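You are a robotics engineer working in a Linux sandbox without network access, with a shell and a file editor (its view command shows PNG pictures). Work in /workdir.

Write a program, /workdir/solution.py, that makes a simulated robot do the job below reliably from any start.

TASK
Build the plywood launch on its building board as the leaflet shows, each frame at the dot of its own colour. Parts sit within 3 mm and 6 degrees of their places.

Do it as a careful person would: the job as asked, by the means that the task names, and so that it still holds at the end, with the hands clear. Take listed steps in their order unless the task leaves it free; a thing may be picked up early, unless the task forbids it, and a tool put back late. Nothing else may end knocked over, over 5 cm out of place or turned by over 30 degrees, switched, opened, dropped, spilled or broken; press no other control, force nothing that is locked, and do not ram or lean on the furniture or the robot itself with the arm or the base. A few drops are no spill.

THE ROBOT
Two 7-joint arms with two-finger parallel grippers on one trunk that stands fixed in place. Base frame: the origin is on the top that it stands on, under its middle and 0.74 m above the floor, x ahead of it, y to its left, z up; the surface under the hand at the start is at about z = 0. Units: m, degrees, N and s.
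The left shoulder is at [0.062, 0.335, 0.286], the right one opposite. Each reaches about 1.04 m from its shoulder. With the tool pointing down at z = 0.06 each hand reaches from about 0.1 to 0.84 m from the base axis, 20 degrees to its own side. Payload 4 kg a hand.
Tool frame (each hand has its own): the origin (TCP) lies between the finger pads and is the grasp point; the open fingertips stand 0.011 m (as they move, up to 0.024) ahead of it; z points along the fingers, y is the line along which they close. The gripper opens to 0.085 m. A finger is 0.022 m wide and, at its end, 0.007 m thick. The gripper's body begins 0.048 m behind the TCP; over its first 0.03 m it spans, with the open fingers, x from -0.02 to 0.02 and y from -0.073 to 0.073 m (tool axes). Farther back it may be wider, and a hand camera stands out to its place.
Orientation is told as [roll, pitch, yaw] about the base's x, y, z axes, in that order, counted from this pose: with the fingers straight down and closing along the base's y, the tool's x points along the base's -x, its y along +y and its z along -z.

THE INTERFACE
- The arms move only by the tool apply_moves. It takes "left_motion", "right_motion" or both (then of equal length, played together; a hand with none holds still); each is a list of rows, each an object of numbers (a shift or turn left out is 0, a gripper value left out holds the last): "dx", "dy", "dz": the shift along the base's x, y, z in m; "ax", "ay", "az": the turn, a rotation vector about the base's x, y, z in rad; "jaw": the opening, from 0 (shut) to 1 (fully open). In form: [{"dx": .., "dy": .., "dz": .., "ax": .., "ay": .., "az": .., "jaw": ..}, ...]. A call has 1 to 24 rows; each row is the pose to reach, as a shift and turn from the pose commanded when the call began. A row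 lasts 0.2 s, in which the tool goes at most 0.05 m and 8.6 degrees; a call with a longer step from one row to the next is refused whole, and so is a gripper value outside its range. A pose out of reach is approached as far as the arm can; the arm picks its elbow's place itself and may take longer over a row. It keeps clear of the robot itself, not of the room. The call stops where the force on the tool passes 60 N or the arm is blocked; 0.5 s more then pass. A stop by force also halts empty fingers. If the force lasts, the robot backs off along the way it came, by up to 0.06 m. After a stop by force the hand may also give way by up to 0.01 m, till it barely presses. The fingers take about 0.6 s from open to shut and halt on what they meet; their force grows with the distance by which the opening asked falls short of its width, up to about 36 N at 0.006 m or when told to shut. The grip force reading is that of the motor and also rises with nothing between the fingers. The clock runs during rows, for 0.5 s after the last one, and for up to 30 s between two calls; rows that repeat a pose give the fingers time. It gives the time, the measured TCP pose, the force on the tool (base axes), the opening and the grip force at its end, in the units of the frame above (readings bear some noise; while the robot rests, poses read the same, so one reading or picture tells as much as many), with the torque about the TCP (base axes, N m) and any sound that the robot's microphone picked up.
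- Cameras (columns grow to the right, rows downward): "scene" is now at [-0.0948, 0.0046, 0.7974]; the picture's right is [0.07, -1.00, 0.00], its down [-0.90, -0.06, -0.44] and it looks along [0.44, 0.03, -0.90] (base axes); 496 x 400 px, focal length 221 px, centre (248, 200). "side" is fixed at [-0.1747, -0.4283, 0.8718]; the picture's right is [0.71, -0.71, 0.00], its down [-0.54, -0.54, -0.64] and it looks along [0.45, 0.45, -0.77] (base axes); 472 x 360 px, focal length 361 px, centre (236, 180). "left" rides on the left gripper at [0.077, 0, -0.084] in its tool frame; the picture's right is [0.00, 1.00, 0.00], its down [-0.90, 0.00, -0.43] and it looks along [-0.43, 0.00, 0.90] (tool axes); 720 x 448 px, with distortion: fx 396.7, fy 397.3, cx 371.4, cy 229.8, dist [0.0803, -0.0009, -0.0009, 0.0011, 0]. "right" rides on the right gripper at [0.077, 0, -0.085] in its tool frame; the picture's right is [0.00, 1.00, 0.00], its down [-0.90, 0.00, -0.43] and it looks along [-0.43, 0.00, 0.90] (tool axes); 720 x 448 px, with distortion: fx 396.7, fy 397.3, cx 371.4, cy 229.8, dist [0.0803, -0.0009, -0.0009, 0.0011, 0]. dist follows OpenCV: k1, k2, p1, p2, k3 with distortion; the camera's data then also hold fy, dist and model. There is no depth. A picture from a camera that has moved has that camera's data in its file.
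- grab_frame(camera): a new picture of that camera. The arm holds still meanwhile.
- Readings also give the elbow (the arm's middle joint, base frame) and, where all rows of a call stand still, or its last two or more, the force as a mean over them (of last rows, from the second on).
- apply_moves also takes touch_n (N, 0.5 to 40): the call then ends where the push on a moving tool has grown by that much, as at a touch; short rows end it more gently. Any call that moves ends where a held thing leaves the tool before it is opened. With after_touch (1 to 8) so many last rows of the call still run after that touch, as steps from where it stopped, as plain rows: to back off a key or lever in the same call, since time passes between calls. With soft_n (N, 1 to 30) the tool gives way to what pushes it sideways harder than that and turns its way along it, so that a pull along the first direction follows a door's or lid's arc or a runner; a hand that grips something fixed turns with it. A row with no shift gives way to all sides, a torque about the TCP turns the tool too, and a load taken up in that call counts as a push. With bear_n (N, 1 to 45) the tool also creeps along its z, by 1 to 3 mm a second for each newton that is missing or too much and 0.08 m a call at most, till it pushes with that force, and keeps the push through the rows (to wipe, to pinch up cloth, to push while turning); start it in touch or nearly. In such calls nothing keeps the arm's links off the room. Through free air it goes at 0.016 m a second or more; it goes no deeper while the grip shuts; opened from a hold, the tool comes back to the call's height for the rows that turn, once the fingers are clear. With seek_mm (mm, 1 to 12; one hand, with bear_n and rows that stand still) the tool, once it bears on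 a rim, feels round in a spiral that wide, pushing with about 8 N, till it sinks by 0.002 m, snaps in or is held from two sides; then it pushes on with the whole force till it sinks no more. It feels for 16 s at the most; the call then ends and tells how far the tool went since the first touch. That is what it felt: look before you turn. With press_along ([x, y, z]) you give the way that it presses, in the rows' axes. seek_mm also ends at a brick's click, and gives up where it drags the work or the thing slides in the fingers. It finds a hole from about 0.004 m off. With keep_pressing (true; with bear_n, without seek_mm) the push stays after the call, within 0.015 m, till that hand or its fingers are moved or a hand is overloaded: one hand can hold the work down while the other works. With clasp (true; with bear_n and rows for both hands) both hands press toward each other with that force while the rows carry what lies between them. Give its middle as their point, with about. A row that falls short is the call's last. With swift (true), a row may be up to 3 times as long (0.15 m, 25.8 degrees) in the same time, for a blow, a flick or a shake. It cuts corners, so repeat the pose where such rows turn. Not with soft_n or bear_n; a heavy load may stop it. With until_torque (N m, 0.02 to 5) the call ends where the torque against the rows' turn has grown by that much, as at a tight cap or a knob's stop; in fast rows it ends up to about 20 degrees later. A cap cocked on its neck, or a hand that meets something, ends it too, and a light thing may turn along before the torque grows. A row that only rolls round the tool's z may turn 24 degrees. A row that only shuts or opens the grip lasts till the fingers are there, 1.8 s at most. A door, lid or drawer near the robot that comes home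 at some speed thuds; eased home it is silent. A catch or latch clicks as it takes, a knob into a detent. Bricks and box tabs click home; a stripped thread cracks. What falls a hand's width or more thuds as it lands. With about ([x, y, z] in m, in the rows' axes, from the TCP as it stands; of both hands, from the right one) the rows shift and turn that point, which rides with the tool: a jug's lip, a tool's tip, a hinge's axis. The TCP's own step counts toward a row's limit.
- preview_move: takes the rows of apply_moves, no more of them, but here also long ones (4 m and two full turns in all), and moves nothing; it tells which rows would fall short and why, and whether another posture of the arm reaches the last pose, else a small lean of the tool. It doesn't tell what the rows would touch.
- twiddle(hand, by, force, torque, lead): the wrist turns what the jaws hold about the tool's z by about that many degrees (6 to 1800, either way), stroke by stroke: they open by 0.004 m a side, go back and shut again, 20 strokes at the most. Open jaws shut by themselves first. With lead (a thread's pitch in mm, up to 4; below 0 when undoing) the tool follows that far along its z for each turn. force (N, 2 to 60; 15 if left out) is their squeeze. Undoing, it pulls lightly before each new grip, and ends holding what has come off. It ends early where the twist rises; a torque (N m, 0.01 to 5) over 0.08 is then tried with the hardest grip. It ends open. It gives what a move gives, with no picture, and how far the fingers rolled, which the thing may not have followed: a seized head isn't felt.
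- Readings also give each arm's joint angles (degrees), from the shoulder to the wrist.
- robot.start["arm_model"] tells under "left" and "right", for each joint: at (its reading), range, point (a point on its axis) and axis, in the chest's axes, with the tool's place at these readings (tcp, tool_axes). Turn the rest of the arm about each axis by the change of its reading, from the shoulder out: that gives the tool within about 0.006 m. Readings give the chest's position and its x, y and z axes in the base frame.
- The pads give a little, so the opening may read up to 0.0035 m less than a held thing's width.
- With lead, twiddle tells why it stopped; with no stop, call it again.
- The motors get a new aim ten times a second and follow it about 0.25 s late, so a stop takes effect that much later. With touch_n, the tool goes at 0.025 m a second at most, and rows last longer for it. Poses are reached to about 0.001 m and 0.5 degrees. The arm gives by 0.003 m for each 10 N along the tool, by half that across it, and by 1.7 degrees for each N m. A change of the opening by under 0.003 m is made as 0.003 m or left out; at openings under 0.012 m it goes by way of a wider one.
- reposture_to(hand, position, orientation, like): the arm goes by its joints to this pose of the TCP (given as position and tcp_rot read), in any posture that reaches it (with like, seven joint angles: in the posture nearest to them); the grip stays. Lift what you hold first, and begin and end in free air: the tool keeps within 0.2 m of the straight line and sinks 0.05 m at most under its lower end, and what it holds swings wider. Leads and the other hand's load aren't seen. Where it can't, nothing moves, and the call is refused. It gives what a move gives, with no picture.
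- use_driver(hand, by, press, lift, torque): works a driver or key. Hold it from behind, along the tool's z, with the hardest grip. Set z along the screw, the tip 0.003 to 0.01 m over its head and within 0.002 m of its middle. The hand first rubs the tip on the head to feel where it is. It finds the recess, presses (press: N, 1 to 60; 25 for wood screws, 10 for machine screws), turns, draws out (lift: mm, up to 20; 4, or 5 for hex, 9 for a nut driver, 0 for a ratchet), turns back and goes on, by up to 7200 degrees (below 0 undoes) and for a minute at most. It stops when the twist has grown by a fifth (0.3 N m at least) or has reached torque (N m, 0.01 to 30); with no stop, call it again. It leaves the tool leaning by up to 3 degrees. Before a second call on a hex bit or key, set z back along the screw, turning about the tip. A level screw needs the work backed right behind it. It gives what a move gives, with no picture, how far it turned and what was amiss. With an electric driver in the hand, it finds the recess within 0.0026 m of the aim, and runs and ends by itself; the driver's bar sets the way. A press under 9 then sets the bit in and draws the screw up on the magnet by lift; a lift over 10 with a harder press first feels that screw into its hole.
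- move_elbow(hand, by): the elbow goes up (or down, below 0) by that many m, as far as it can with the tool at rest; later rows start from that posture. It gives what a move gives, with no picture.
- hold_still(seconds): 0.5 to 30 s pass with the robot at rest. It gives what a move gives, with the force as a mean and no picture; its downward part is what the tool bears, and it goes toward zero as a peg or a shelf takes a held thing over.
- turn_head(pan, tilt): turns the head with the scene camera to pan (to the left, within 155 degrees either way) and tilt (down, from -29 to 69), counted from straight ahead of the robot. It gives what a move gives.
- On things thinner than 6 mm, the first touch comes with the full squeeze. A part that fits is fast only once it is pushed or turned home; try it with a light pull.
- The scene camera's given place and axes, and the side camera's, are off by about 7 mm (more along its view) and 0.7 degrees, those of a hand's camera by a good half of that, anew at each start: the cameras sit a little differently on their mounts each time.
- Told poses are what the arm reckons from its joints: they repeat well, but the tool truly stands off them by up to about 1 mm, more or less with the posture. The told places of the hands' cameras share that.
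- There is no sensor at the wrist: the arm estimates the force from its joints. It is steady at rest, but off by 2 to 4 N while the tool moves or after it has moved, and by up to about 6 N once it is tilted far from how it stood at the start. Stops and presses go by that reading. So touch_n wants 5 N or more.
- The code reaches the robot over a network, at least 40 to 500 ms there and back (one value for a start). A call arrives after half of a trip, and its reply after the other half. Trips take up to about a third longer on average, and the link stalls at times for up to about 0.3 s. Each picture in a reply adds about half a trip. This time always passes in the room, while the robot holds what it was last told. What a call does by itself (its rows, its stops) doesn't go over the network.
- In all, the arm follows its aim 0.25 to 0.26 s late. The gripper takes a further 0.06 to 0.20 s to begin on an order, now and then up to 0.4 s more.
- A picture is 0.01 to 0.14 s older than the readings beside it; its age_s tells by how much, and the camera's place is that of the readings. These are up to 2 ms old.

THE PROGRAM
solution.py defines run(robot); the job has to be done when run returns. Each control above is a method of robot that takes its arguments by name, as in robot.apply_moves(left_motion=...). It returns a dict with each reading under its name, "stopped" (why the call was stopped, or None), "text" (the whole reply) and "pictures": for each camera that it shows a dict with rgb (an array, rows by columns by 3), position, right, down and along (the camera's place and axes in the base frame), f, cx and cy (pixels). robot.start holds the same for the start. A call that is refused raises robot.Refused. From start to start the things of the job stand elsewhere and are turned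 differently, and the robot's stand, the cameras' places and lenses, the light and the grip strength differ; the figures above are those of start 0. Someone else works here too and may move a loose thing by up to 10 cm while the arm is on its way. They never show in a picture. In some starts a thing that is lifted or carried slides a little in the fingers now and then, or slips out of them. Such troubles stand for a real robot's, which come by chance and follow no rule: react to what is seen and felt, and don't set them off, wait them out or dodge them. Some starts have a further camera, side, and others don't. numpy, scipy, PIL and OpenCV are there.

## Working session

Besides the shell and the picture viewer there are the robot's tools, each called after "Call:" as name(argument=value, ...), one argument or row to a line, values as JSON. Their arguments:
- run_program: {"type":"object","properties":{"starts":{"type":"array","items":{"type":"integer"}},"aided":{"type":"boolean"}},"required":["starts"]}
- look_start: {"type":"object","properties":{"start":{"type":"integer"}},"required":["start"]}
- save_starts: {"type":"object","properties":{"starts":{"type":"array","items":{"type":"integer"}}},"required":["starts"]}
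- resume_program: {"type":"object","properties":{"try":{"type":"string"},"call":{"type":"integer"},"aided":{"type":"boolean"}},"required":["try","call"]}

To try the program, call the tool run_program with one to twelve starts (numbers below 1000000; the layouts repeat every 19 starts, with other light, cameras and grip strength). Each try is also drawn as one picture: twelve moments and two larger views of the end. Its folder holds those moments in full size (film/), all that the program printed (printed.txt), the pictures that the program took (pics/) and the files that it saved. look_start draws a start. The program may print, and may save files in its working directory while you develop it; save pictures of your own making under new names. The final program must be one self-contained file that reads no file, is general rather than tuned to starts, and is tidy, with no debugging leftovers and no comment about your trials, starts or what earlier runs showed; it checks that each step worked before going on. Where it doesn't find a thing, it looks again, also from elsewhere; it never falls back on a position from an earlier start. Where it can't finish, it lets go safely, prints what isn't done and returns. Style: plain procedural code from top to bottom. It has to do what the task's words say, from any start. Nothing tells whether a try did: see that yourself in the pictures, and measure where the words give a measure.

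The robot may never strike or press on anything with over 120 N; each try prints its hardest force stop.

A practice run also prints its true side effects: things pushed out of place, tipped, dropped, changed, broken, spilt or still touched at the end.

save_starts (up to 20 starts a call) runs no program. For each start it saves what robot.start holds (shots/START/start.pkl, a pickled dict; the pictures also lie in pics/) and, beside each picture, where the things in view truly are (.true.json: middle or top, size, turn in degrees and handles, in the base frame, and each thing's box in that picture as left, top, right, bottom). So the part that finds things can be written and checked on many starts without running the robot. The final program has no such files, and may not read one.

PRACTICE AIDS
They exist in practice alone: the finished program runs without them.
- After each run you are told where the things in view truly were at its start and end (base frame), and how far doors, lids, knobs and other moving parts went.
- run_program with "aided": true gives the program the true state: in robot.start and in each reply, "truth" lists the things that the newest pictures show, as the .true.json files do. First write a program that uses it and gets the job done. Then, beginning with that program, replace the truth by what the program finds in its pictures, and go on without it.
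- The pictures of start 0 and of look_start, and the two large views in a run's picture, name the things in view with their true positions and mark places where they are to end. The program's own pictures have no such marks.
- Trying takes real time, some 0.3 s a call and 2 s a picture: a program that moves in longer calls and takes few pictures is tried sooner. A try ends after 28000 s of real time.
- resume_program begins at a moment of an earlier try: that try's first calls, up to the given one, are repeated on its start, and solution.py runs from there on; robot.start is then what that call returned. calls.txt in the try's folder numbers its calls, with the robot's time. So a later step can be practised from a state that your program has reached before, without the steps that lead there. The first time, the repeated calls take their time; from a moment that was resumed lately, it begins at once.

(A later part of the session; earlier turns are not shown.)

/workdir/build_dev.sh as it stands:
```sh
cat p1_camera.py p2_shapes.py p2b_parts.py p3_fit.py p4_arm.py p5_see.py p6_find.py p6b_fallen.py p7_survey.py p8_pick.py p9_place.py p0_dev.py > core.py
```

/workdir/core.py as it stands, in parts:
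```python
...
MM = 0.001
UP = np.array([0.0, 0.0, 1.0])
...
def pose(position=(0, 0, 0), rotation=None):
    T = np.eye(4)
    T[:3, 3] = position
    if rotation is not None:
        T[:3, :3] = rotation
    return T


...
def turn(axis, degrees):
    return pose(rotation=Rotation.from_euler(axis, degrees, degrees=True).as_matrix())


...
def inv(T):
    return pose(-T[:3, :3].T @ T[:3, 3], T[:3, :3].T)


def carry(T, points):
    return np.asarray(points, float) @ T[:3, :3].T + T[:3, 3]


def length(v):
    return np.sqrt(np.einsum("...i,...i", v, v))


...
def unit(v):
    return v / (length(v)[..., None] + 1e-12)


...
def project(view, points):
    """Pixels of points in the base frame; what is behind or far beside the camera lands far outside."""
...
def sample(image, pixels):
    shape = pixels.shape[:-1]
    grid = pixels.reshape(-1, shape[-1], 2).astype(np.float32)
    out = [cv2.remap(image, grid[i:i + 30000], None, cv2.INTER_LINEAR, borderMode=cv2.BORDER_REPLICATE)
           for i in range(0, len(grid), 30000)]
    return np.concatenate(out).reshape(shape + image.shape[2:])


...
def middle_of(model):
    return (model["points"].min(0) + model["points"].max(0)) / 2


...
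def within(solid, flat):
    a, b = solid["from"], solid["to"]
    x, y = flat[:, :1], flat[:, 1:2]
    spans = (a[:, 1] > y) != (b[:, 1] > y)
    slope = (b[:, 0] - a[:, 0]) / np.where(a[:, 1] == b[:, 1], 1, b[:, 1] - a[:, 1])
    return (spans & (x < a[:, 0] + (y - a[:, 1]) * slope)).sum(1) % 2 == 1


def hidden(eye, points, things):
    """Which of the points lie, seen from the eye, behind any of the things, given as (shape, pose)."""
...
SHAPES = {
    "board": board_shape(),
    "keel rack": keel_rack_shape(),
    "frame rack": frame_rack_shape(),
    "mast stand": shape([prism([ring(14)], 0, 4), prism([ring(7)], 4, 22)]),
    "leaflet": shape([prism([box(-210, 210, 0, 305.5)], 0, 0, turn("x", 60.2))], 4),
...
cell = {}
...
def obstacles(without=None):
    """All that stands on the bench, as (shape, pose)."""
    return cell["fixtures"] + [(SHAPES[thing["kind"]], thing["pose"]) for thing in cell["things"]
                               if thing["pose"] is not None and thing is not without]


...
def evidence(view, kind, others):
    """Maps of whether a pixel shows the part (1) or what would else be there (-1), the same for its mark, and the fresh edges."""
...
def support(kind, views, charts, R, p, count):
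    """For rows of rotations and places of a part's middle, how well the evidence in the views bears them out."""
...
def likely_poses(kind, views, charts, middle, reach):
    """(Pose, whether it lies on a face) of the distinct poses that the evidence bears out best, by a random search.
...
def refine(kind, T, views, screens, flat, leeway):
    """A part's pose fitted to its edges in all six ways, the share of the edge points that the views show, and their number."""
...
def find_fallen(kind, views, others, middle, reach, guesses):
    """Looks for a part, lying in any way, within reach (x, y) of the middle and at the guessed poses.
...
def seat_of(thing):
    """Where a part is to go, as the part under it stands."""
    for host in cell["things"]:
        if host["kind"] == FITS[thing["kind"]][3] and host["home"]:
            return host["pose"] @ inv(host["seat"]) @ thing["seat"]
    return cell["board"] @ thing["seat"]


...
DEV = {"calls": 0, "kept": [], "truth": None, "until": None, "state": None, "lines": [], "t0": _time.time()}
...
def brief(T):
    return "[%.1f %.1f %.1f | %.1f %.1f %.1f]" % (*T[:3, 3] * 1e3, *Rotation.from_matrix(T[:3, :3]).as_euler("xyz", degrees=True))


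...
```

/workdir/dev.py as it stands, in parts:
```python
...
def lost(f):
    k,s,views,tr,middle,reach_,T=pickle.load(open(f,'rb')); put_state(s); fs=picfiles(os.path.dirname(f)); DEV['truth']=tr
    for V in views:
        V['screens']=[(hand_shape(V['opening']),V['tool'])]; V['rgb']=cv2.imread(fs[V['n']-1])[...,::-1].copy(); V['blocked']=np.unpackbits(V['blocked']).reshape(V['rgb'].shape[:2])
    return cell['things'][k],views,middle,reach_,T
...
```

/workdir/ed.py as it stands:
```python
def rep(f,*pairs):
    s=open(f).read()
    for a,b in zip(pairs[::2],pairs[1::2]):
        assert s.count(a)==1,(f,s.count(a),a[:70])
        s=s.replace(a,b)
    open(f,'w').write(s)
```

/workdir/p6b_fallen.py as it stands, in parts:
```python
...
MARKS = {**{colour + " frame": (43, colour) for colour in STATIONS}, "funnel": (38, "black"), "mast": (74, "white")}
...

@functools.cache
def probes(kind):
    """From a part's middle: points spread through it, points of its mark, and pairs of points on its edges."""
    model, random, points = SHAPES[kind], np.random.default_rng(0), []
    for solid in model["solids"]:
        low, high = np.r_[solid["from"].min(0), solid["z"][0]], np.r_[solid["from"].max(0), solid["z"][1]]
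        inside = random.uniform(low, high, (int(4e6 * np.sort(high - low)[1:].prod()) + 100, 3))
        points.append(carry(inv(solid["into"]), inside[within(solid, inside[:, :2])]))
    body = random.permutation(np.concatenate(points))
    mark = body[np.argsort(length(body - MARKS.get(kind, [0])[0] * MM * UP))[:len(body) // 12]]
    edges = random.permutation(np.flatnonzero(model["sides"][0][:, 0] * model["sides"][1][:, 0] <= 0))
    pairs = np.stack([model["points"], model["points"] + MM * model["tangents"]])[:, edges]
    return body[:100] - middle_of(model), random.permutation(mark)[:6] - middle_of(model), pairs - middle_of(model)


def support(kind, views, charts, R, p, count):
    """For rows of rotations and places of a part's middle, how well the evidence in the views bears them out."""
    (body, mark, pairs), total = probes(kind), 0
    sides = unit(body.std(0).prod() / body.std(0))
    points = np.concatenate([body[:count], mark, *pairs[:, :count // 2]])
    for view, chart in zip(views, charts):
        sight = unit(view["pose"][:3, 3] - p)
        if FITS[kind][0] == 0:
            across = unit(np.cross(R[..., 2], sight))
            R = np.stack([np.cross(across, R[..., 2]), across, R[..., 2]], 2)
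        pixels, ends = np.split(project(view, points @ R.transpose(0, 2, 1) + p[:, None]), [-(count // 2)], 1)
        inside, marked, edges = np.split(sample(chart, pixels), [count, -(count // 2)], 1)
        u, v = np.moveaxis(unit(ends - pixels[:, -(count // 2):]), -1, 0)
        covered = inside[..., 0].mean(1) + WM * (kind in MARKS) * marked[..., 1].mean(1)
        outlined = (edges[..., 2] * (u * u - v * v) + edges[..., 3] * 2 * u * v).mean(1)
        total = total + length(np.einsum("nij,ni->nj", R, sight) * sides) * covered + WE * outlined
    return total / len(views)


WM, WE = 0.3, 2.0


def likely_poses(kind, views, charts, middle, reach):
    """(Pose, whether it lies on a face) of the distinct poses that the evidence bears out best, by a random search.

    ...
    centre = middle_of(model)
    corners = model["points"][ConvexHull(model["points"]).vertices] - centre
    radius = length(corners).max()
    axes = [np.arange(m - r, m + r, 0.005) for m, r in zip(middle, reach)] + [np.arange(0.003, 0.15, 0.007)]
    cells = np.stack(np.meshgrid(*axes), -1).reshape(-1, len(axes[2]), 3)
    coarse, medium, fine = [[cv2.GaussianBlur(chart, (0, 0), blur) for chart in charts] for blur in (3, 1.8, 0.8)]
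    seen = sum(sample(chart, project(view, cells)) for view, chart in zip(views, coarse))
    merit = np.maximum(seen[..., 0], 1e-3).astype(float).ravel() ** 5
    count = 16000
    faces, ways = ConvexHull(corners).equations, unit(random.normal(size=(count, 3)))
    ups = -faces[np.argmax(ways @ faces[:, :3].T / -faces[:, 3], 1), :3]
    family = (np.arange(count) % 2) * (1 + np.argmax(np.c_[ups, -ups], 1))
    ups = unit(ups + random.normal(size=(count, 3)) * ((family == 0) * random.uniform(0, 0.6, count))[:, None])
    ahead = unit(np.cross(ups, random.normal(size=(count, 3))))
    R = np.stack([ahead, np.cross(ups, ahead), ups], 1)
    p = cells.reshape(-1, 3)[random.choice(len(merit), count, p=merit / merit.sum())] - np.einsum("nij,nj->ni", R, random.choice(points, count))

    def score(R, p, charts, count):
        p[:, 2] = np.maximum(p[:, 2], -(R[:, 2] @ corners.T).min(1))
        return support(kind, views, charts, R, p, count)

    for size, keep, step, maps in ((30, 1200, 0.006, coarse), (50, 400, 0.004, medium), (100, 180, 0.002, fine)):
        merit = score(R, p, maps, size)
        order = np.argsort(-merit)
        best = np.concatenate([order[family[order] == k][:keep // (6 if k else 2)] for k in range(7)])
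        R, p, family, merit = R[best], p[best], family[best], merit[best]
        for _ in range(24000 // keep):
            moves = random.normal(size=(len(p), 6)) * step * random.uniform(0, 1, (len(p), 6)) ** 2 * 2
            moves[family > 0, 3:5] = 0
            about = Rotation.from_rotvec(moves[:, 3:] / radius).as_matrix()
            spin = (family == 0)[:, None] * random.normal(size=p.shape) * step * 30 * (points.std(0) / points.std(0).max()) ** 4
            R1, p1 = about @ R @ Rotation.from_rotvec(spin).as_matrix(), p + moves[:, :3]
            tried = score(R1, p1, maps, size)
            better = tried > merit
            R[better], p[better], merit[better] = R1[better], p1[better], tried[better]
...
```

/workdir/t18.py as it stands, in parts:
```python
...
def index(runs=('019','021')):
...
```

View /workdir/view/a.png

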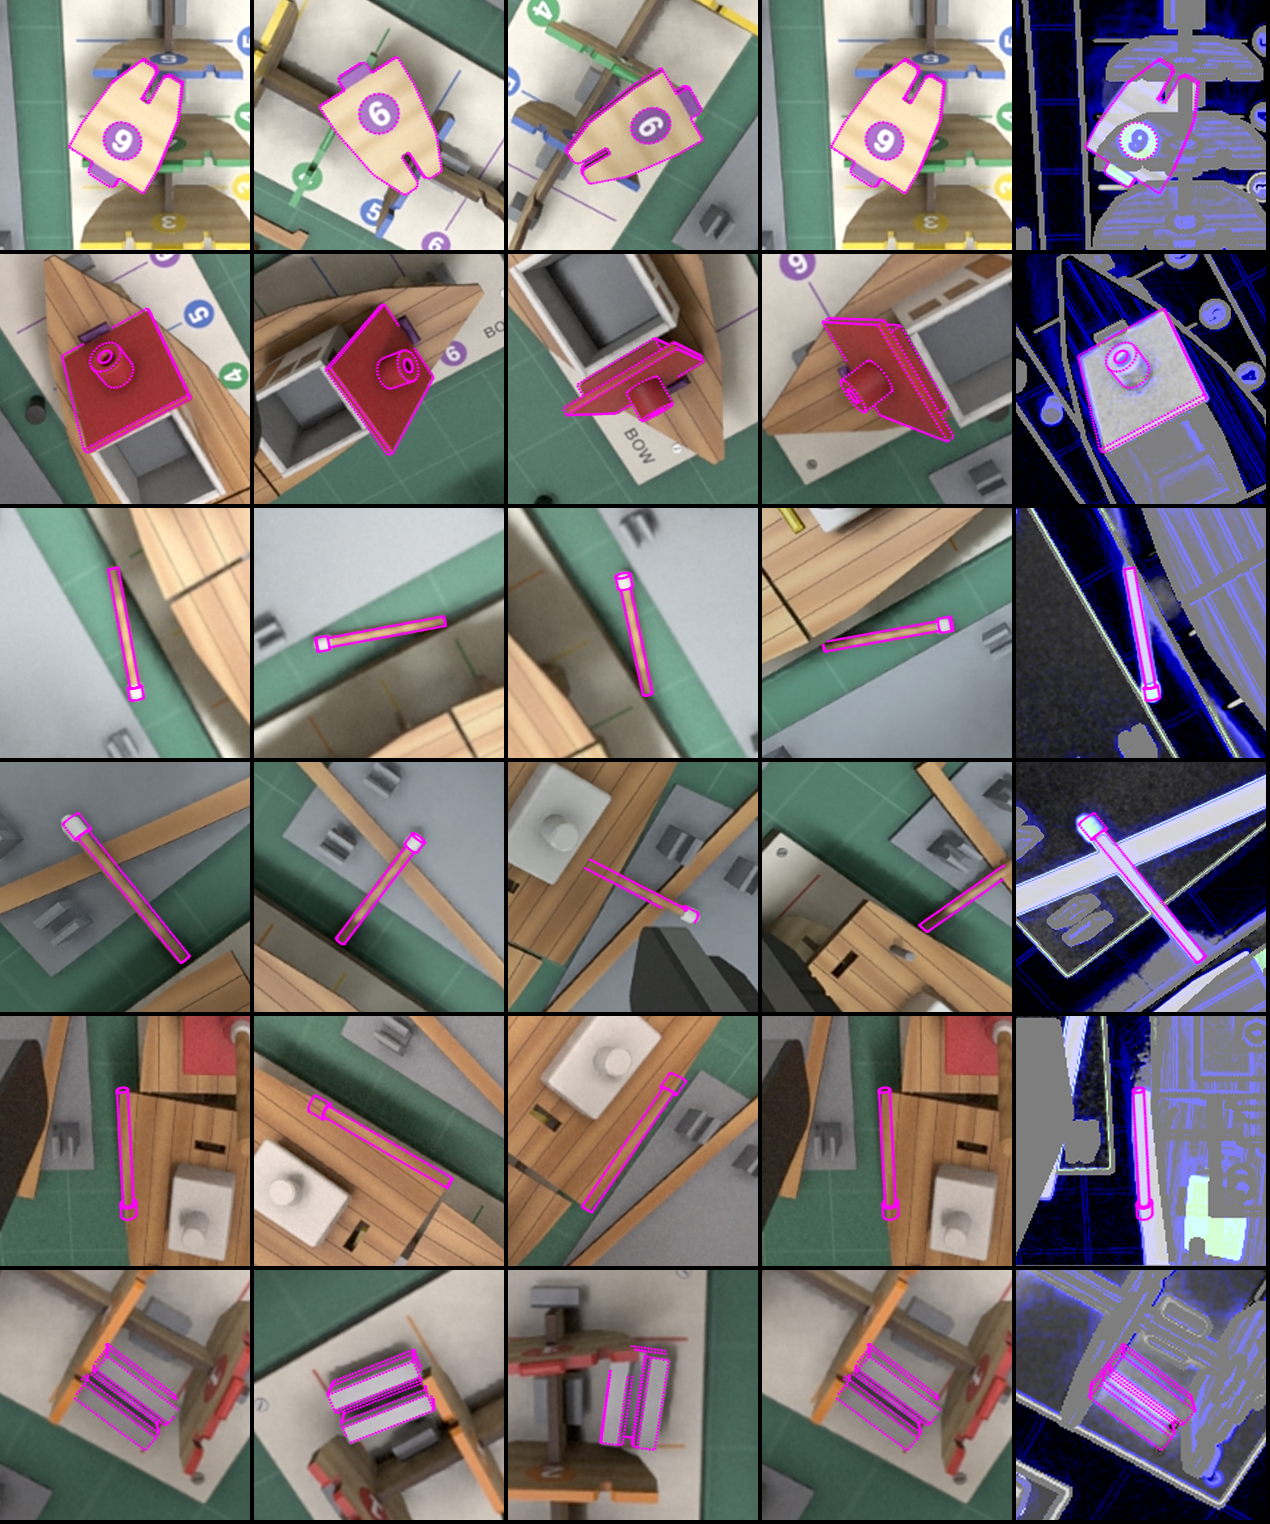

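```bash
cd /workdir && cat > t16.py <<'E'
"""t16.py PART OF [stride] [offset]: first-stage and close dumps against the recorded close result"""
from t18 import *
import sys,time,core
for k in ('WM','WE'):
    if k in os.environ: setattr(core,k,float(os.environ[k]))
I=index(tuple(os.environ.get('R','019,021').split(','))); J=[]; last=None
for a,b in zip(I,I[1:]):
    if a['stage']=='fallen' and b['stage']=='closer' and b['share']>.6:
        c=carry(b['T'],middle_of(SHAPES[b['kind']]))
        if last is None or last[0]!=b['kind'] or length(last[1]-c)>.02: J.append((a,b))
        last=(b['kind'],c)
J=[(a,b) for a,b in J if os.environ.get('K','') in b['kind']]
part,of=int(sys.argv[1]),int(sys.argv[2])
for k,(a,b) in enumerate(J):
    if k%of!=part: continue
    e=(a,b)[int(os.environ.get('S',0))]
    thing,views,middle,rch,T0=lost(e['dir']+'/lost_%d.pkl'%e['n']); kind=e['kind']; t=time.time(); DEV['tried']=[]
    T,share=find_fallen(kind,views,obstacles(thing),middle,rch,[seat_of(thing)]); P=SHAPES[kind]['points'][::3]
    d=cdist(carry(T,P),carry(cell['board']@b['T'],SHAPES[kind]['points'])).min(1)*1e3
    print('%s %s:%d %s %.0fs share %.2f (%.2f) sup %.2f off %.1f %.1f'%('BAD' if np.percentile(d,90)>2.5 else 'ok ',e['dir'][-2:],e['n'],kind,time.time()-t,share,e['share'],max(DEV['tried'],key=lambda x:x[0])[1],d.mean(),np.percentile(d,90)),flush=True)
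E
export OMP_NUM_THREADS=1; (python3 t16.py 0 2 > /tmp/e0.txt 2>&1 &); timeout 570 python3 t16.py 1 2 > /tmp/e1.txt 2>&1; cat /tmp/e0.txt /tmp/e1.txt | wc -l
```

```text
70
```

```bash
cd /workdir && cat /tmp/e0.txt /tmp/e1.txt | grep -v "^ok" ; grep -n "done aft deck" runs/021_start81/notes.txt; awk '$1>=1425 && $1<=1700' runs/021_start81/notes.txt | grep -v "dump\|watch\|  held\| miss\|close \|down\|shut\|fallen" | cut -c1-140 | head -90
```

```text
BAD 76:23 saddle 46s share 0.66 (0.58) sup 0.40 off 2.2 2.7
BAD 78:21 blue frame 14s share 0.44 (0.84) sup 0.29 off 4.9 11.8
BAD 78:27 saddle 12s share 0.55 (0.69) sup 1.31 off 2.4 4.1
BAD 78:53 bollard 12s share 0.42 (0.61) sup 0.89 off 2.7 4.7
BAD 78:57 bollard 12s share 0.55 (0.59) sup 1.29 off 3.4 6.5
BAD 79:40 saddle 13s share 0.62 (0.68) sup 1.20 off 2.4 5.3
BAD 76:29 stringer 16s share 0.94 (0.94) sup 2.46 off 3.8 6.1
BAD 76:33 stringer 18s share 0.97 (0.95) sup 2.46 off 2.0 3.2
BAD 78:3 red frame 18s share 0.50 (0.69) sup 0.75 off 7.2 14.8
BAD 78:29 saddle 14s share 0.55 (0.60) sup 1.37 off 3.1 7.2
BAD 78:59 bollard 8s share 0.58 (0.58) sup 1.35 off 2.5 4.5
BAD 79:38 saddle 16s share 0.55 (0.55) sup 0.79 off 2.8 5.8
BAD 79:42 stringer 13s share 0.98 (0.98) sup 2.57 off 19.1 32.2
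BAD 79:48 stringer 12s share 0.98 (0.98) sup 2.59 off 17.4 29.9
589:1467 4553  done aft deck [0.3 -0.3 0.1 | -0.1 0.2 -0.1] 0.83 true-est [-0.3 -0.2 -0.1 | 0.1]
1434 4476 closer aft deck False 0.81 [90.6 -106.7 6.0 | 7.6 -0.8 7.8] true-est [-2.9 0.6 -8.0 | 0.2]
1434 4476 grip aft deck left cost 2.0 [6.5 0.0 31.8 | 0.0 15.0 180.0] w 31.8 47.8
1452 4533   view left [ 0.3  0.2 -1.  -3.7 -2.6 -5. ] 0.75 700
1452 4533   view right [ 0.5 -0.7  0.4  1.1 -0.4 -5.3] 0.72 700
1458 4540   view left [ 0.7  0.  -1.2 -5.  -0.8 -7. ] 0.79 568
1458 4540   view right [ 0.5 -0.6  0.4  0.9  0.4 -5.1] 0.7 700
1461 4546  in None [0.2 -0.0 -0.1 | -0.1 -0.3 -0.1] [-0.6, -0.7, 9.2]
1463 4546   view left [ 0.7 -0.2 -1.3 -5.2 -0.4 -7. ] 0.78 540
1463 4546   view right [ 0.6 -0.5  0.4  0.3  0.7 -4.8] 0.71 700
1463 4546  gap 0.1
1467 4553   view left [ 0.4 -0.1 -0.8 -0.7 -1.7 -4.2] 0.77 700
1467 4553   view right [ 0.5 -0.5  0.4  0.1  0.7 -4.6] 0.7 700
1467 4553  done aft deck [0.3 -0.3 0.1 | -0.1 0.2 -0.1] 0.83 true-est [-0.3 -0.2 -0.1 | 0.1]
1468 4560 === part 12 fore deck call 1468 real 2769
1468 4560 grip fore deck right cost 0.6 [-18.5 0.0 29.2 | 0.0 0.0 0.0] w 37.2 53.2
1482 4587 DROP fore deck 0.19 [409.2 235.4 75.0 | -3.5 1.6 -64.2]
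1483 4588 LOST None 0.0492 [542.8 -348.2 104.7 | -176.5 -1.6 25.9]
1484 4590 then None 0.0492
1484 4590 TROUBLE the fore deck slipped out of the fingers
1508 4677 closer fore deck True 0.91 [409.0 236.3 -0.2 | -0.0 -0.0 -65.6] true-est [0.1 -0.0 0.3 | 0.6]
1508 4677 grip fore deck right cost 0.5 [-18.5 0.0 29.2 | 0.0 0.0 0.0] w 37.2 53.2
1526 4723   view left [ 0.1 -0.4 -0.8  3.   1.3  2.2] 0.77 700
1526 4723   view right [-0.2 -0.6 -0.2  1.1  1.2 -9.7] 0.8 198
1532 4731   view left [-0.   0.1 -0.8  1.1  1.1  2.8] 0.71 700
1532 4731   view right [-0.1 -0.6 -0.   0.4  0.2 -9.9] 0.77 133
1536 4738  in stopped in row 6 ( [-0.8 0.2 0.2 | 0.1 -0.2 -0.2] [1.6, -1.7, 0.8]
1538 4738   view left [-0.1  0.1 -0.8  1.   0.3  2.7] 0.72 700
1538 4738   view right [-0.  -0.8 -1.1 11.2  0.6 -9.5] 0.72 176
1538 4738  gap 1.0
1542 4745   view left [-0.   0.1 -0.8  1.3  0.8  2.6] 0.73 700
1542 4745   view right [ 0.2 -0.6 -0.2  3.3 -0.6 -7.6] 0.75 285
1542 4745  done fore deck [-0.2 0.2 0.2 | 0.1 -0.1 -0.1] 0.88 true-est [-0.8 0.3 -0.1 | 0.1]
1543 4751 === part 13 funnel call 1543 real 2873
1543 4751 grip funnel right cost 1.9 [2.0 -3.5 45.9 | 0.0 -15.0 120.0] w 24.0 40.0
1557 4781 DROP funnel 0.47 [-69.0 -70.0 103.2 | -6.5 -4.0 85.2]
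1558 4782 LOST None 0.036 [219.5 126.1 149.1 | -179.8 7.4 -65.0]
1559 4784 then None 0.036
1559 4784 TROUBLE the funnel slipped out of the fingers
1582 4870 closer funnel True 0.88 [-13.8 -25.8 53.7 | 179.5 0.3 144.1] true-est [0.3 0.2 -41.7 | -45.1]
1582 4870 grip funnel right cost 14.9 [-11.3 0.0 -12.3 | 180.0 15.0 0.0] w 24.0 40.0
1595 4929 LEFT stopped in row 3 (
1596 4931 LOST None 0.0 [259.0 80.9 89.7 | 179.9 15.0 116.5]
1597 4933 then None 0.0
1597 4933 TROUBLE the funnel slipped out of the fingers
1627 5024 closer funnel True 0.85 [-57.3 -57.8 10.5 | 90.3 83.6 -83.3] true-est [-2.8 20.7 -15.5 | -0.7]
1627 5024 grip funnel left cost 11.8 [14.8 0.0 -0.6 | -0.0 90.0 0.0] w 24.0 40.0
1639 5059 meet 0.1 [0.0 0.0 43.8 | 0.0 0.0 -150.0] 0.024 [247.1 147.7 104.9 | 1.4 -26.4 156.9] [ 29.  60.   3.  83. -78.  69. 138.] [-11.   
1642 5067 refusal it found no way there; nothing moved
1642 5067 refused left [  62.    6.   12.  126.   -2.   49. -145.] [ 30.  52.   4.  83. -76.  71. 130.]
1644 5069 refusal it found no way there; nothing moved
1644 5069 refused left [  63.   -1.   11.  116.    0.   65. -147.] [ 29.  60.   3.  83. -78.  69. 138.]
1645 5069 refusal it found no way there; nothing moved
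1645 5069 refused left [  62.   -1.   10.  116.    0.   65. -147.] [ 30.  47.   5.  82. -74.  73. 124.]
1647 5071 refusal it found no way there; nothing moved
1647 5071 refused left [  62.   -4.   10.  105.    1.   79. -148.] [ 29.  60.   3.  83. -78.  69. 138.]
1648 5071 refusal it found no way there; nothing moved
1648 5071 refused left [  61.   -4.    9.  105.    1.   79. -148.] [ 30.  47.   5.  82. -74.  73. 124.]
1648 5071 TROUBLE the left arm has no way that the robot takes
1648 5071 aside funnel [-270.6 120.0 12.0 | 0.0 -90.0 0.0]
1677 5166 closer funnel True 0.84 [-271.6 120.6 11.0 | 89.9 -6.4 -90.0] true-est [-0.1 21.4 -16.0 | -0.0]
1677 5166 grip funnel left cost 11.5 [14.8 0.0 -0.6 | -0.0 90.0 0.0] w 24.0 40.0
1688 5201 meet 0.1 [0.0 0.0 43.8 | 0.0 0.0 -150.0] 0.024 [247.1 147.7 104.9 | 1.4 -26.4 156.9] [ 29.  60.   3.  83. -78.  69. 138.] [-11.   
1691 5208 refusal it found no way there; nothing moved
1691 5208 refused left [  4.  16.   3. 112.   0.  53. -91.] [ 29.  60.   3.  83. -78.  69. 138.]
1692 5208 refusal it found no way there; nothing moved
1692 5208 refused left [  4.  16.   4. 113.  -0.  54. -91.] [ 30.  47.   5.  82. -74.  73. 124.]
1694 5211 refusal it found no way there; nothing moved
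1694 5211 refused left [  5.  10.   4. 104.   0.  68. -91.] [ 29.  60.   3.  83. -78.  69. 138.]
1695 5211 refusal it found no way there; nothing moved
1695 5211 refused left [  5.  10.   4. 104.   0.  68. -91.] [ 30.  47.   5.  82. -74.  73. 124.]
1697 5214 refusal it found no way there; nothing moved
1697 5214 refused left [  5.   7.   4.  94.   0.  81. -91.] [ 29.  60.   3.  83. -78.  69. 138.]
1697 5214 TROUBLE the left arm has no way that the robot takes
1697 5214 aside funnel [-300.6 120.0 12.0 | 0.0 -90.0 0.0]
```

```bash
cd /workdir && export OMP_NUM_THREADS=1; N=3 P=30 python3 t11.py 78:21 78:3 78:27 78:53 79:40 78:57 2>&1 | cut -c1-170;  cat /tmp/e0.txt | tail -n +34 | grep -v "^ok"; cat /tmp/e0.txt /tmp/e1.txt | wc -l
```

```text
021_start78/lost_21.pkl blue frame 13.5s 0.44 ('[150.5 -14.9 91.1 | -130.2 -11.2 0.6]', 'true-est [25.3 -3.5 -60.2 | 1.5]')
    1 sup 0.29 share 0.44 n 850 False [150.5 -14.9 91.1 | -130.2 -11.2 0.6]
    1 sup 0.28 share 0.44 n 848 False [150.5 -14.8 90.8 | -129.7 -11.1 0.5]
    1 sup 0.38 share 0.37 n 875 True [146.1 18.4 35.0 | -0.0 0.0 171.5]
021_start78/lost_3.pkl red frame 14.4s 0.50 ('[-76.7 133.8 42.3 | -100.3 -23.8 20.7]', 'true-est [48.0 13.6 -55.3 | 0.5]')
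    16 sup 0.75 share 0.50 n 721 False [-76.7 133.8 42.3 | -100.3 -23.8 20.7]
    14 sup 0.63 share 0.54 n 651 False [-104.6 179.6 64.9 | -168.7 23.8 -159.3]
    13 sup 0.52 share 0.56 n 703 False [-92.3 207.9 15.9 | -57.5 23.8 -159.1]
021_start78/lost_27.pkl saddle 11.7s 0.55 ('[-12.6 -199.3 12.4 | -93.0 -1.2 7.9]', 'true-est [12.3 1.8 -12.4 | 0.2]')
    75 sup 1.31 share 0.55 n 707 False [-12.6 -199.3 12.4 | -93.0 -1.2 7.9]
    71 sup 1.00 share 0.64 n 613 False [-14.6 -187.1 -0.6 | -2.1 1.1 -172.5]
    70 sup 1.30 share 0.56 n 614 False [-15.7 -178.2 10.7 | -82.7 1.0 -171.4]
021_start78/lost_53.pkl bollard 13.6s 0.42 ('[-6.2 -18.9 85.7 | -76.5 50.6 -148.5]', '')
    7 sup 0.89 share 0.42 n 508 True [-6.2 -18.9 85.7 | -76.5 50.6 -148.5]
    6 sup 0.89 share 0.42 n 508 True [-6.2 -18.9 85.7 | 76.5 -50.6 31.6]
    6 sup 0.89 share 0.42 n 508 True [-6.2 -18.9 85.7 | -79.2 -38.1 -165.7]
021_start79/lost_40.pkl saddle 13.9s 0.62 ('[-68.4 -98.2 14.2 | -93.5 -5.2 -33.5]', 'true-est [9.3 -6.9 -14.2 | -0.5]')
    110 sup 1.20 share 0.62 n 729 False [-68.4 -98.2 14.2 | -93.5 -5.2 -33.5]
    110 sup 1.20 share 0.62 n 728 False [-68.4 -98.2 14.3 | -93.5 -5.3 -33.5]
    80 sup 1.02 share 0.62 n 728 False [-68.4 -98.2 14.2 | 93.5 5.2 146.5]
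021_start78/lost_57.pkl bollard 16.4s 0.55 ('[-12.2 144.8 9.8 | 57.1 -75.0 33.3]', '')
    50 sup 1.29 share 0.55 n 495 False [-12.2 144.8 9.8 | 57.1 -75.0 33.3]
    48 sup 1.29 share 0.54 n 495 False [-12.2 144.8 9.9 | -57.2 75.0 -146.8]
    48 sup 1.29 share 0.54 n 495 False [-12.2 144.8 9.9 | 57.2 -75.0 33.2]
78
```

View /workdir/view/a.png

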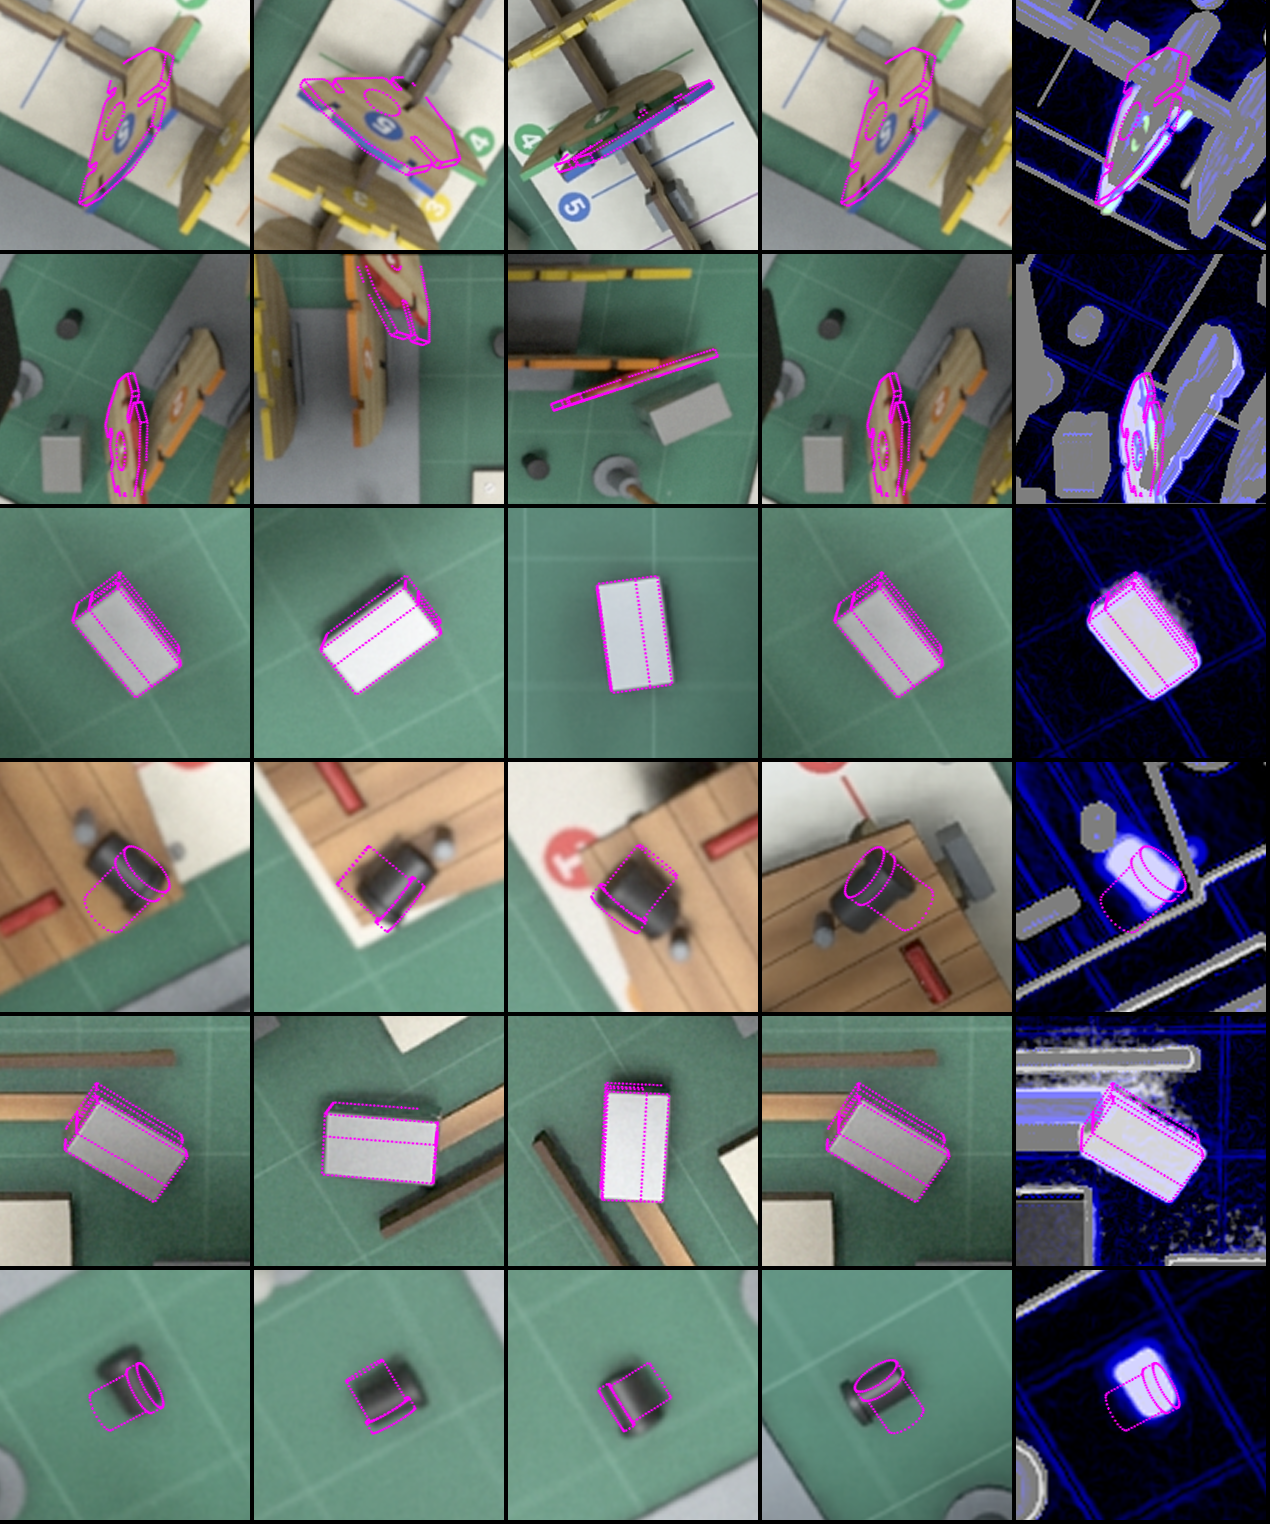

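```bash
cd /workdir && export OMP_NUM_THREADS=1; python3 - <<'E'
from t18 import *
I={(e['dir'][-2:],e['n']):e for e in index()}
for r,n in (('78',57),('78',21),('78',3),('78',27)):
    e=I[r,n]; ref=I[r,n+1]['T']
    thing,views,middle,rch,T0=lost(e['dir']+'/lost_%d.pkl'%e['n']); kind=e['kind']; oth=obstacles(thing); ref=cell['board']@ref
    charts=[evidence(V,kind,oth) for V in views]; c=pose(middle_of(SHAPES[kind]))
    sup=lambda T:support(kind,views,charts,T[None,:3,:3],(T@c)[None,:3,3],100)[0]
    print(kind,'ref',brief(inv(cell['board'])@ref),'%.2f'%sup(ref)); T,s,n=refine(kind,ref,views,oth,False,.003); print('  refined %.2f %.2f'%(sup(T),s),n,brief(inv(cell['board'])@T))
    for T,flat in likely_poses(kind,views,charts,middle,rch)[:4]:
        T2,s,n=refine(kind,T,views,oth,flat,.003); print('   ',flat,brief(inv(cell['board'])@T),'%.2f -> %.2f share %.2f'%(sup(T),sup(T2),s),n)
E
```

```text
bollard ref [-17.7 134.1 5.7 | 85.2 -2.8 89.9] 0.72
  refined 0.71 0.54 522.0 [-16.4 134.0 7.5 | 99.2 -2.8 90.9]
    False [-10.4 144.4 8.5 | 46.1 -73.8 38.8] 1.35 -> 1.29 share 0.55 495.0
    False [-7.8 124.6 5.7 | 75.4 -32.5 -165.2] 1.30 -> 1.14 share 0.50 486.0
    True [-8.8 143.6 5.8 | 85.2 -2.8 -4.5] 1.25 -> 1.10 share 0.48 507.0
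    True [-7.6 125.1 5.8 | 85.2 12.8 -171.9] 1.22 -> 0.70 share 0.38 507.0
blue frame ref [160.3 -0.2 43.5 | -20.3 -11.7 2.2] 0.43
  refined 0.55 0.83 921.0 [160.0 -0.1 44.5 | -19.9 -11.1 2.0]
    False [131.8 -13.8 58.6 | 40.9 -15.8 172.9] 0.54 -> 0.54 share 0.33 1038.0
    False [148.1 -2.7 110.2 | -155.5 15.9 -6.6] 0.52 -> 0.44 share 0.26 795.0
    False [145.0 58.9 71.6 | 49.9 16.9 -8.9] 0.54 -> 0.49 share 0.33 1048.0
    False [137.0 -25.4 84.9 | -83.8 16.5 -7.5] 0.52 -> 0.52 share 0.32 979.0
red frame ref [-93.6 210.3 13.6 | 56.2 -25.5 21.2] 0.69
  refined 0.67 0.69 687.0 [-92.2 210.0 13.4 | 56.1 -25.9 20.6]
    False [-75.5 133.8 40.1 | -97.4 -23.9 20.6] 0.75 -> 0.75 share 0.50 721.0
    False [-108.7 193.2 65.7 | 157.6 -22.8 18.8] 0.71 -> 0.59 share 0.47 554.0
    False [-78.8 130.1 53.6 | -114.0 -23.2 20.8] 0.71 -> 0.72 share 0.45 751.0
    False [-92.6 208.9 19.6 | -60.1 26.3 -155.8] 0.69 -> 0.52 share 0.56 703.0
saddle ref [-14.6 -187.7 -0.7 | -0.3 -0.1 7.7] 0.93
  refined 1.09 0.68 590.0 [-14.7 -185.1 -0.7 | 7.6 -1.5 7.0]
    False [-17.3 -175.0 18.9 | -102.0 -9.2 -171.4] 1.54 -> 1.46 share 0.52 591.0
    False [-13.6 -200.6 21.3 | -108.8 10.0 5.3] 1.53 -> 1.41 share 0.53 579.0
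    False [-16.7 -175.3 21.4 | 79.7 14.1 9.1] 1.42 -> 1.02 share 0.56 612.0
    False [-12.8 -200.5 20.3 | 82.4 -9.3 -171.2] 1.43 -> 1.14 share 0.56 587.0
```

```bash
cd /workdir && python3 - <<'E'
s=open('p6b_fallen.py').read()
a=s.index('@functools.cache\ndef probes'); b=s.index('WM, WE = ')
s=s[:a]+'''@functools.cache
def probes(kind):
    """From a part's middle: points spread through it, points of its mark, directions, and for each pairs of points along its outline."""
    model, random, points, outlines = SHAPES[kind], np.random.default_rng(0), [], []
    for solid in model["solids"]:
        low, high = np.r_[solid["from"].min(0), solid["z"][0]], np.r_[solid["from"].max(0), solid["z"][1]]
        inside = random.uniform(low, high, (int(4e6 * np.sort(high - low)[1:].prod()) + 100, 3))
        points.append(carry(inv(solid["into"]), inside[within(solid, inside[:, :2])]))
    body, centre = random.permutation(np.concatenate(points)), middle_of(model)
    mark = random.permutation(body[np.argsort(length(body - MARKS.get(kind, [0])[0] * MM * UP))[:len(body) // 12]])
    sights = np.array([(np.cos(2.4 * k), np.sin(2.4 * k), 0) * np.sqrt(1 - z * z) + z * UP for k, z in enumerate(np.linspace(-1, 1, 160))])
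    for sight in sights:
        across = np.cross(model["tangents"], sight)
        rays_hit = [hidden(centre + 5 * sight, (model["points"] + side * unit(across)) * 1.1 - 0.1 * centre - 0.5 * sight, [(model, np.eye(4))])
                    for side in (0.3 * MM, -0.3 * MM)]
        shares = np.cumsum(length(across) * (rays_hit[0] != rays_hit[1]))
        chosen = np.searchsorted(shares, (0.3 + 0.618 * np.arange(50)) % 1 * shares[-1])
        outlines.append(model["points"][chosen] + np.array([0, MM])[:, None, None] * model["tangents"][chosen])
    return body[:100] - centre, mark[:6] - centre, sights, np.array(outlines) - centre


def support(kind, views, charts, R, p, count):
    """For rows of rotations and places of a part's middle, how well the evidence in the views bears them out."""
    (body, mark, sights, outlines), total = probes(kind), 0
    sides = unit(body.std(0).prod() / body.std(0))
    places = np.r_[body[:count], mark] @ R.transpose(0, 2, 1) + p[:, None]
    for view, chart in zip(views, charts):
        sight = np.einsum("nij,ni->nj", R, unit(view["pose"][:3, 3] - p))
        inside = sample(chart, project(view, places))
        covered = inside[:, :count, 0].mean(1) + WM * (kind in MARKS) * inside[:, count:, 1].mean(1)
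        pairs = outlines[np.argmax(sight @ sights.T, 1), :, :count // 2].swapaxes(0, 1)
        pixels, ends = project(view, pairs @ R.transpose(0, 2, 1) + p[:, None])
        (u, v), edges = np.moveaxis(unit(ends - pixels), -1, 0), sample(chart, pixels)
        outlined = (edges[..., 2] * (u * u - v * v) + edges[..., 3] * 2 * u * v).mean(1)
        total = total + length(sight * sides) * covered + np.sqrt(length(sight * sides)) * WE * outlined
    return total / len(views)


'''+s[b:]
open('p6b_fallen.py','w').write(s)
E
sh build_dev.sh; export OMP_NUM_THREADS=1; cat > t22.py <<'E'
from t18 import *
import sys,core,time
for k in ('WM','WE'):
    if k in os.environ: setattr(core,k,float(os.environ[k]))
I={(e['dir'][-2:],e['n']):e for e in index()}
for a in sys.argv[1:]:
    r,n=a.split(':'); n=int(n); e=I[r,n]; ref=I[r,n+(e['stage']=='fallen')]['T']
    thing,views,middle,rch,T0=lost(e['dir']+'/lost_%d.pkl'%e['n']); kind=e['kind']; oth=obstacles(thing); ref=cell['board']@ref
    charts=[evidence(V,kind,oth) for V in views]; c=pose(middle_of(SHAPES[kind]))
    sup=lambda T:support(kind,views,charts,T[None,:3,:3],(T@c)[None,:3,3],100)[0]
    print(kind,'ref',brief(inv(cell['board'])@ref),'%.2f'%sup(ref)); T,s,n=refine(kind,ref,views,oth,False,.003); print('  refined %.2f %.2f'%(sup(T),s),n,brief(inv(cell['board'])@T)); t=time.time()
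    L=likely_poses(kind,views,charts,middle,rch); print('  %.0fs'%(time.time()-t),len(L))
    for T,flat in L[:3]:
        T2,s,n=refine(kind,T,views,oth,flat,.003); print('   ',flat,brief(inv(cell['board'])@T),'%.2f -> %.2f share %.2f'%(sup(T),sup(T2),s),n)
E
python3 t22.py 78:57 78:21 78:3 78:27
```

```text
Traceback (most recent call last):
  File "/workdir/t22.py", line 11, in <module>
    print(kind,'ref',brief(inv(cell['board'])@ref),'%.2f'%sup(ref)); T,s,n=refine(kind,ref,views,oth,False,.003); print('  refined %.2f %.2f'%(sup(T),s),n,brief(inv(cell['board'])@T)); t=time.time()
                                                          ~~~^^^^^
  File "/workdir/t22.py", line 10, in <lambda>
    sup=lambda T:support(kind,views,charts,T[None,:3,:3],(T@c)[None,:3,3],100)[0]
                 ~~~~~~~^^^^^^^^^^^^^^^^^^^^^^^^^^^^^^^^^^^^^^^^^^^^^^^^^^^^^^
  File "/workdir/core.py", line 1306, in support
    (body, mark, sights, outlines), total = probes(kind), 0
                                            ~~~~~~^^^^^^
  File "/workdir/core.py", line 1293, in probes
    sights = np.array([(np.cos(2.4 * k), np.sin(2.4 * k), 0) * np.sqrt(1 - z * z) + z * UP for k, z in enumerate(np.linspace(-1, 1, 160))])
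                       ~~~~~~~~~~~~~~~~~~~~~~~~~~~~~~~~~~~~~~^~~~~~~~~~~~~~~~~~~~
TypeError: can't multiply sequence by non-int of type 'numpy.float64'
```

```bash
cd /workdir && python3 - <<'E'
from ed import rep
rep('p6b_fallen.py','''    sights = np.array([(np.cos(2.4 * k), np.sin(2.4 * k), 0) * np.sqrt(1 - z * z) + z * UP for k, z in enumerate(np.linspace(-1, 1, 160))])
''','''    sights = np.array([carry(turn("z", 137.5 * k), (np.sqrt(1 - z * z), 0, z)) for k, z in enumerate(np.linspace(-1, 1, 160))])
''','''        across = np.cross(model["tangents"], sight)
        rays_hit = [hidden(centre + 5 * sight, (model["points"] + side * unit(across)) * 1.1 - 0.1 * centre - 0.5 * sight, [(model, np.eye(4))])
                    for side in (0.3 * MM, -0.3 * MM)]
        shares = np.cumsum(length(across) * (rays_hit[0] != rays_hit[1]))
''','''        across, eye = np.cross(model["tangents"], sight), centre + 5 * sight
        hits = [hidden(eye, 2 * (model["points"] + side * MM * unit(across)) - eye, [(model, np.eye(4))]) for side in (0.3, -0.3)]
        shares = np.cumsum(length(across) * (hits[0] != hits[1]))
''')
E
sh build_dev.sh; export OMP_NUM_THREADS=1; python3 t22.py 78:57 78:21 78:3 78:27
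```

```text
bollard ref [-17.7 134.1 5.7 | 85.2 -2.8 89.9] 1.57
  refined 1.36 0.54 522.0 [-16.4 134.0 7.5 | 99.2 -2.8 90.9]
  6s 8
    False [-17.4 134.5 6.5 | -83.6 -76.1 -97.3] 1.76 -> 1.40 share 0.55 519.0
    True [-17.8 134.0 5.8 | -69.7 -76.3 -109.0] 1.75 -> 1.74 share 0.58 507.0
    False [-16.7 134.0 5.3 | -39.4 -58.4 -137.1] 1.63 -> 1.74 share 0.57 518.0
blue frame ref [160.3 -0.2 43.5 | -20.3 -11.7 2.2] 0.54
  refined 0.56 0.83 921.0 [160.0 -0.1 44.5 | -19.9 -11.1 2.0]
  5s 12
    False [160.3 2.1 39.3 | -16.0 -9.6 1.8] 0.49 -> 0.56 share 0.84 921.0
    False [168.7 -7.0 55.3 | -33.9 -14.8 11.8] 0.34 -> 0.42 share 0.51 999.0
    False [154.3 -22.1 96.8 | -133.5 -9.6 3.1] 0.30 -> 0.25 share 0.37 919.0
red frame ref [-93.6 210.3 13.6 | 56.2 -25.5 21.2] 0.39
  refined 0.45 0.69 687.0 [-92.2 210.0 13.4 | 56.1 -25.9 20.6]
  4s 19
    False [-92.6 210.1 14.3 | 57.1 -23.9 20.4] 0.45 -> 0.45 share 0.69 687.0
    False [-93.6 188.6 52.7 | 116.4 -28.0 -5.4] 0.45 -> 0.44 share 0.31 734.0
    False [-72.0 167.1 3.7 | 1.0 -28.3 5.6] 0.42 -> 0.42 share 0.33 719.0
saddle ref [-14.6 -187.7 -0.7 | -0.3 -0.1 7.7] 1.83
  refined 1.79 0.68 590.0 [-14.7 -185.1 -0.7 | 7.6 -1.5 7.0]
  3s 11
    False [-15.1 -185.7 2.0 | -6.3 -2.2 -173.6] 1.88 -> 1.88 share 0.65 613.0
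    True [-14.5 -187.3 -0.0 | -0.0 -0.0 -170.9] 1.84 -> 1.78 share 0.61 558.0
    False [-14.3 -188.4 24.8 | -175.9 6.5 7.3] 1.82 -> 1.73 share 0.36 939.0
```

```bash
cd /workdir && python3 - <<'E'
from ed import rep
rep('p6b_fallen.py','count = 16000','count = 32000','((30, 1200, 0.006, coarse), (50, 400, 0.004, medium), (100, 180, 0.002, fine))','((30, 2400, 0.006, coarse), (50, 600, 0.004, medium), (100, 180, 0.002, fine))','range(24000 // keep)','range(int(1200 / keep ** 0.5))')
E
sh build_dev.sh; export OMP_NUM_THREADS=1; (python3 t16.py 0 2 > /tmp/e0.txt 2>&1 &); python3 t16.py 1 2 > /tmp/e1.txt 2>&1; sleep 45; cat /tmp/e0.txt /tmp/e1.txt | wc -l; cat /tmp/e0.txt /tmp/e1.txt | grep -v "^ok"
```

```text
Still running in the background as job /tmp/bash_jobs.1000/74a205d8060e (pid 7434).
```

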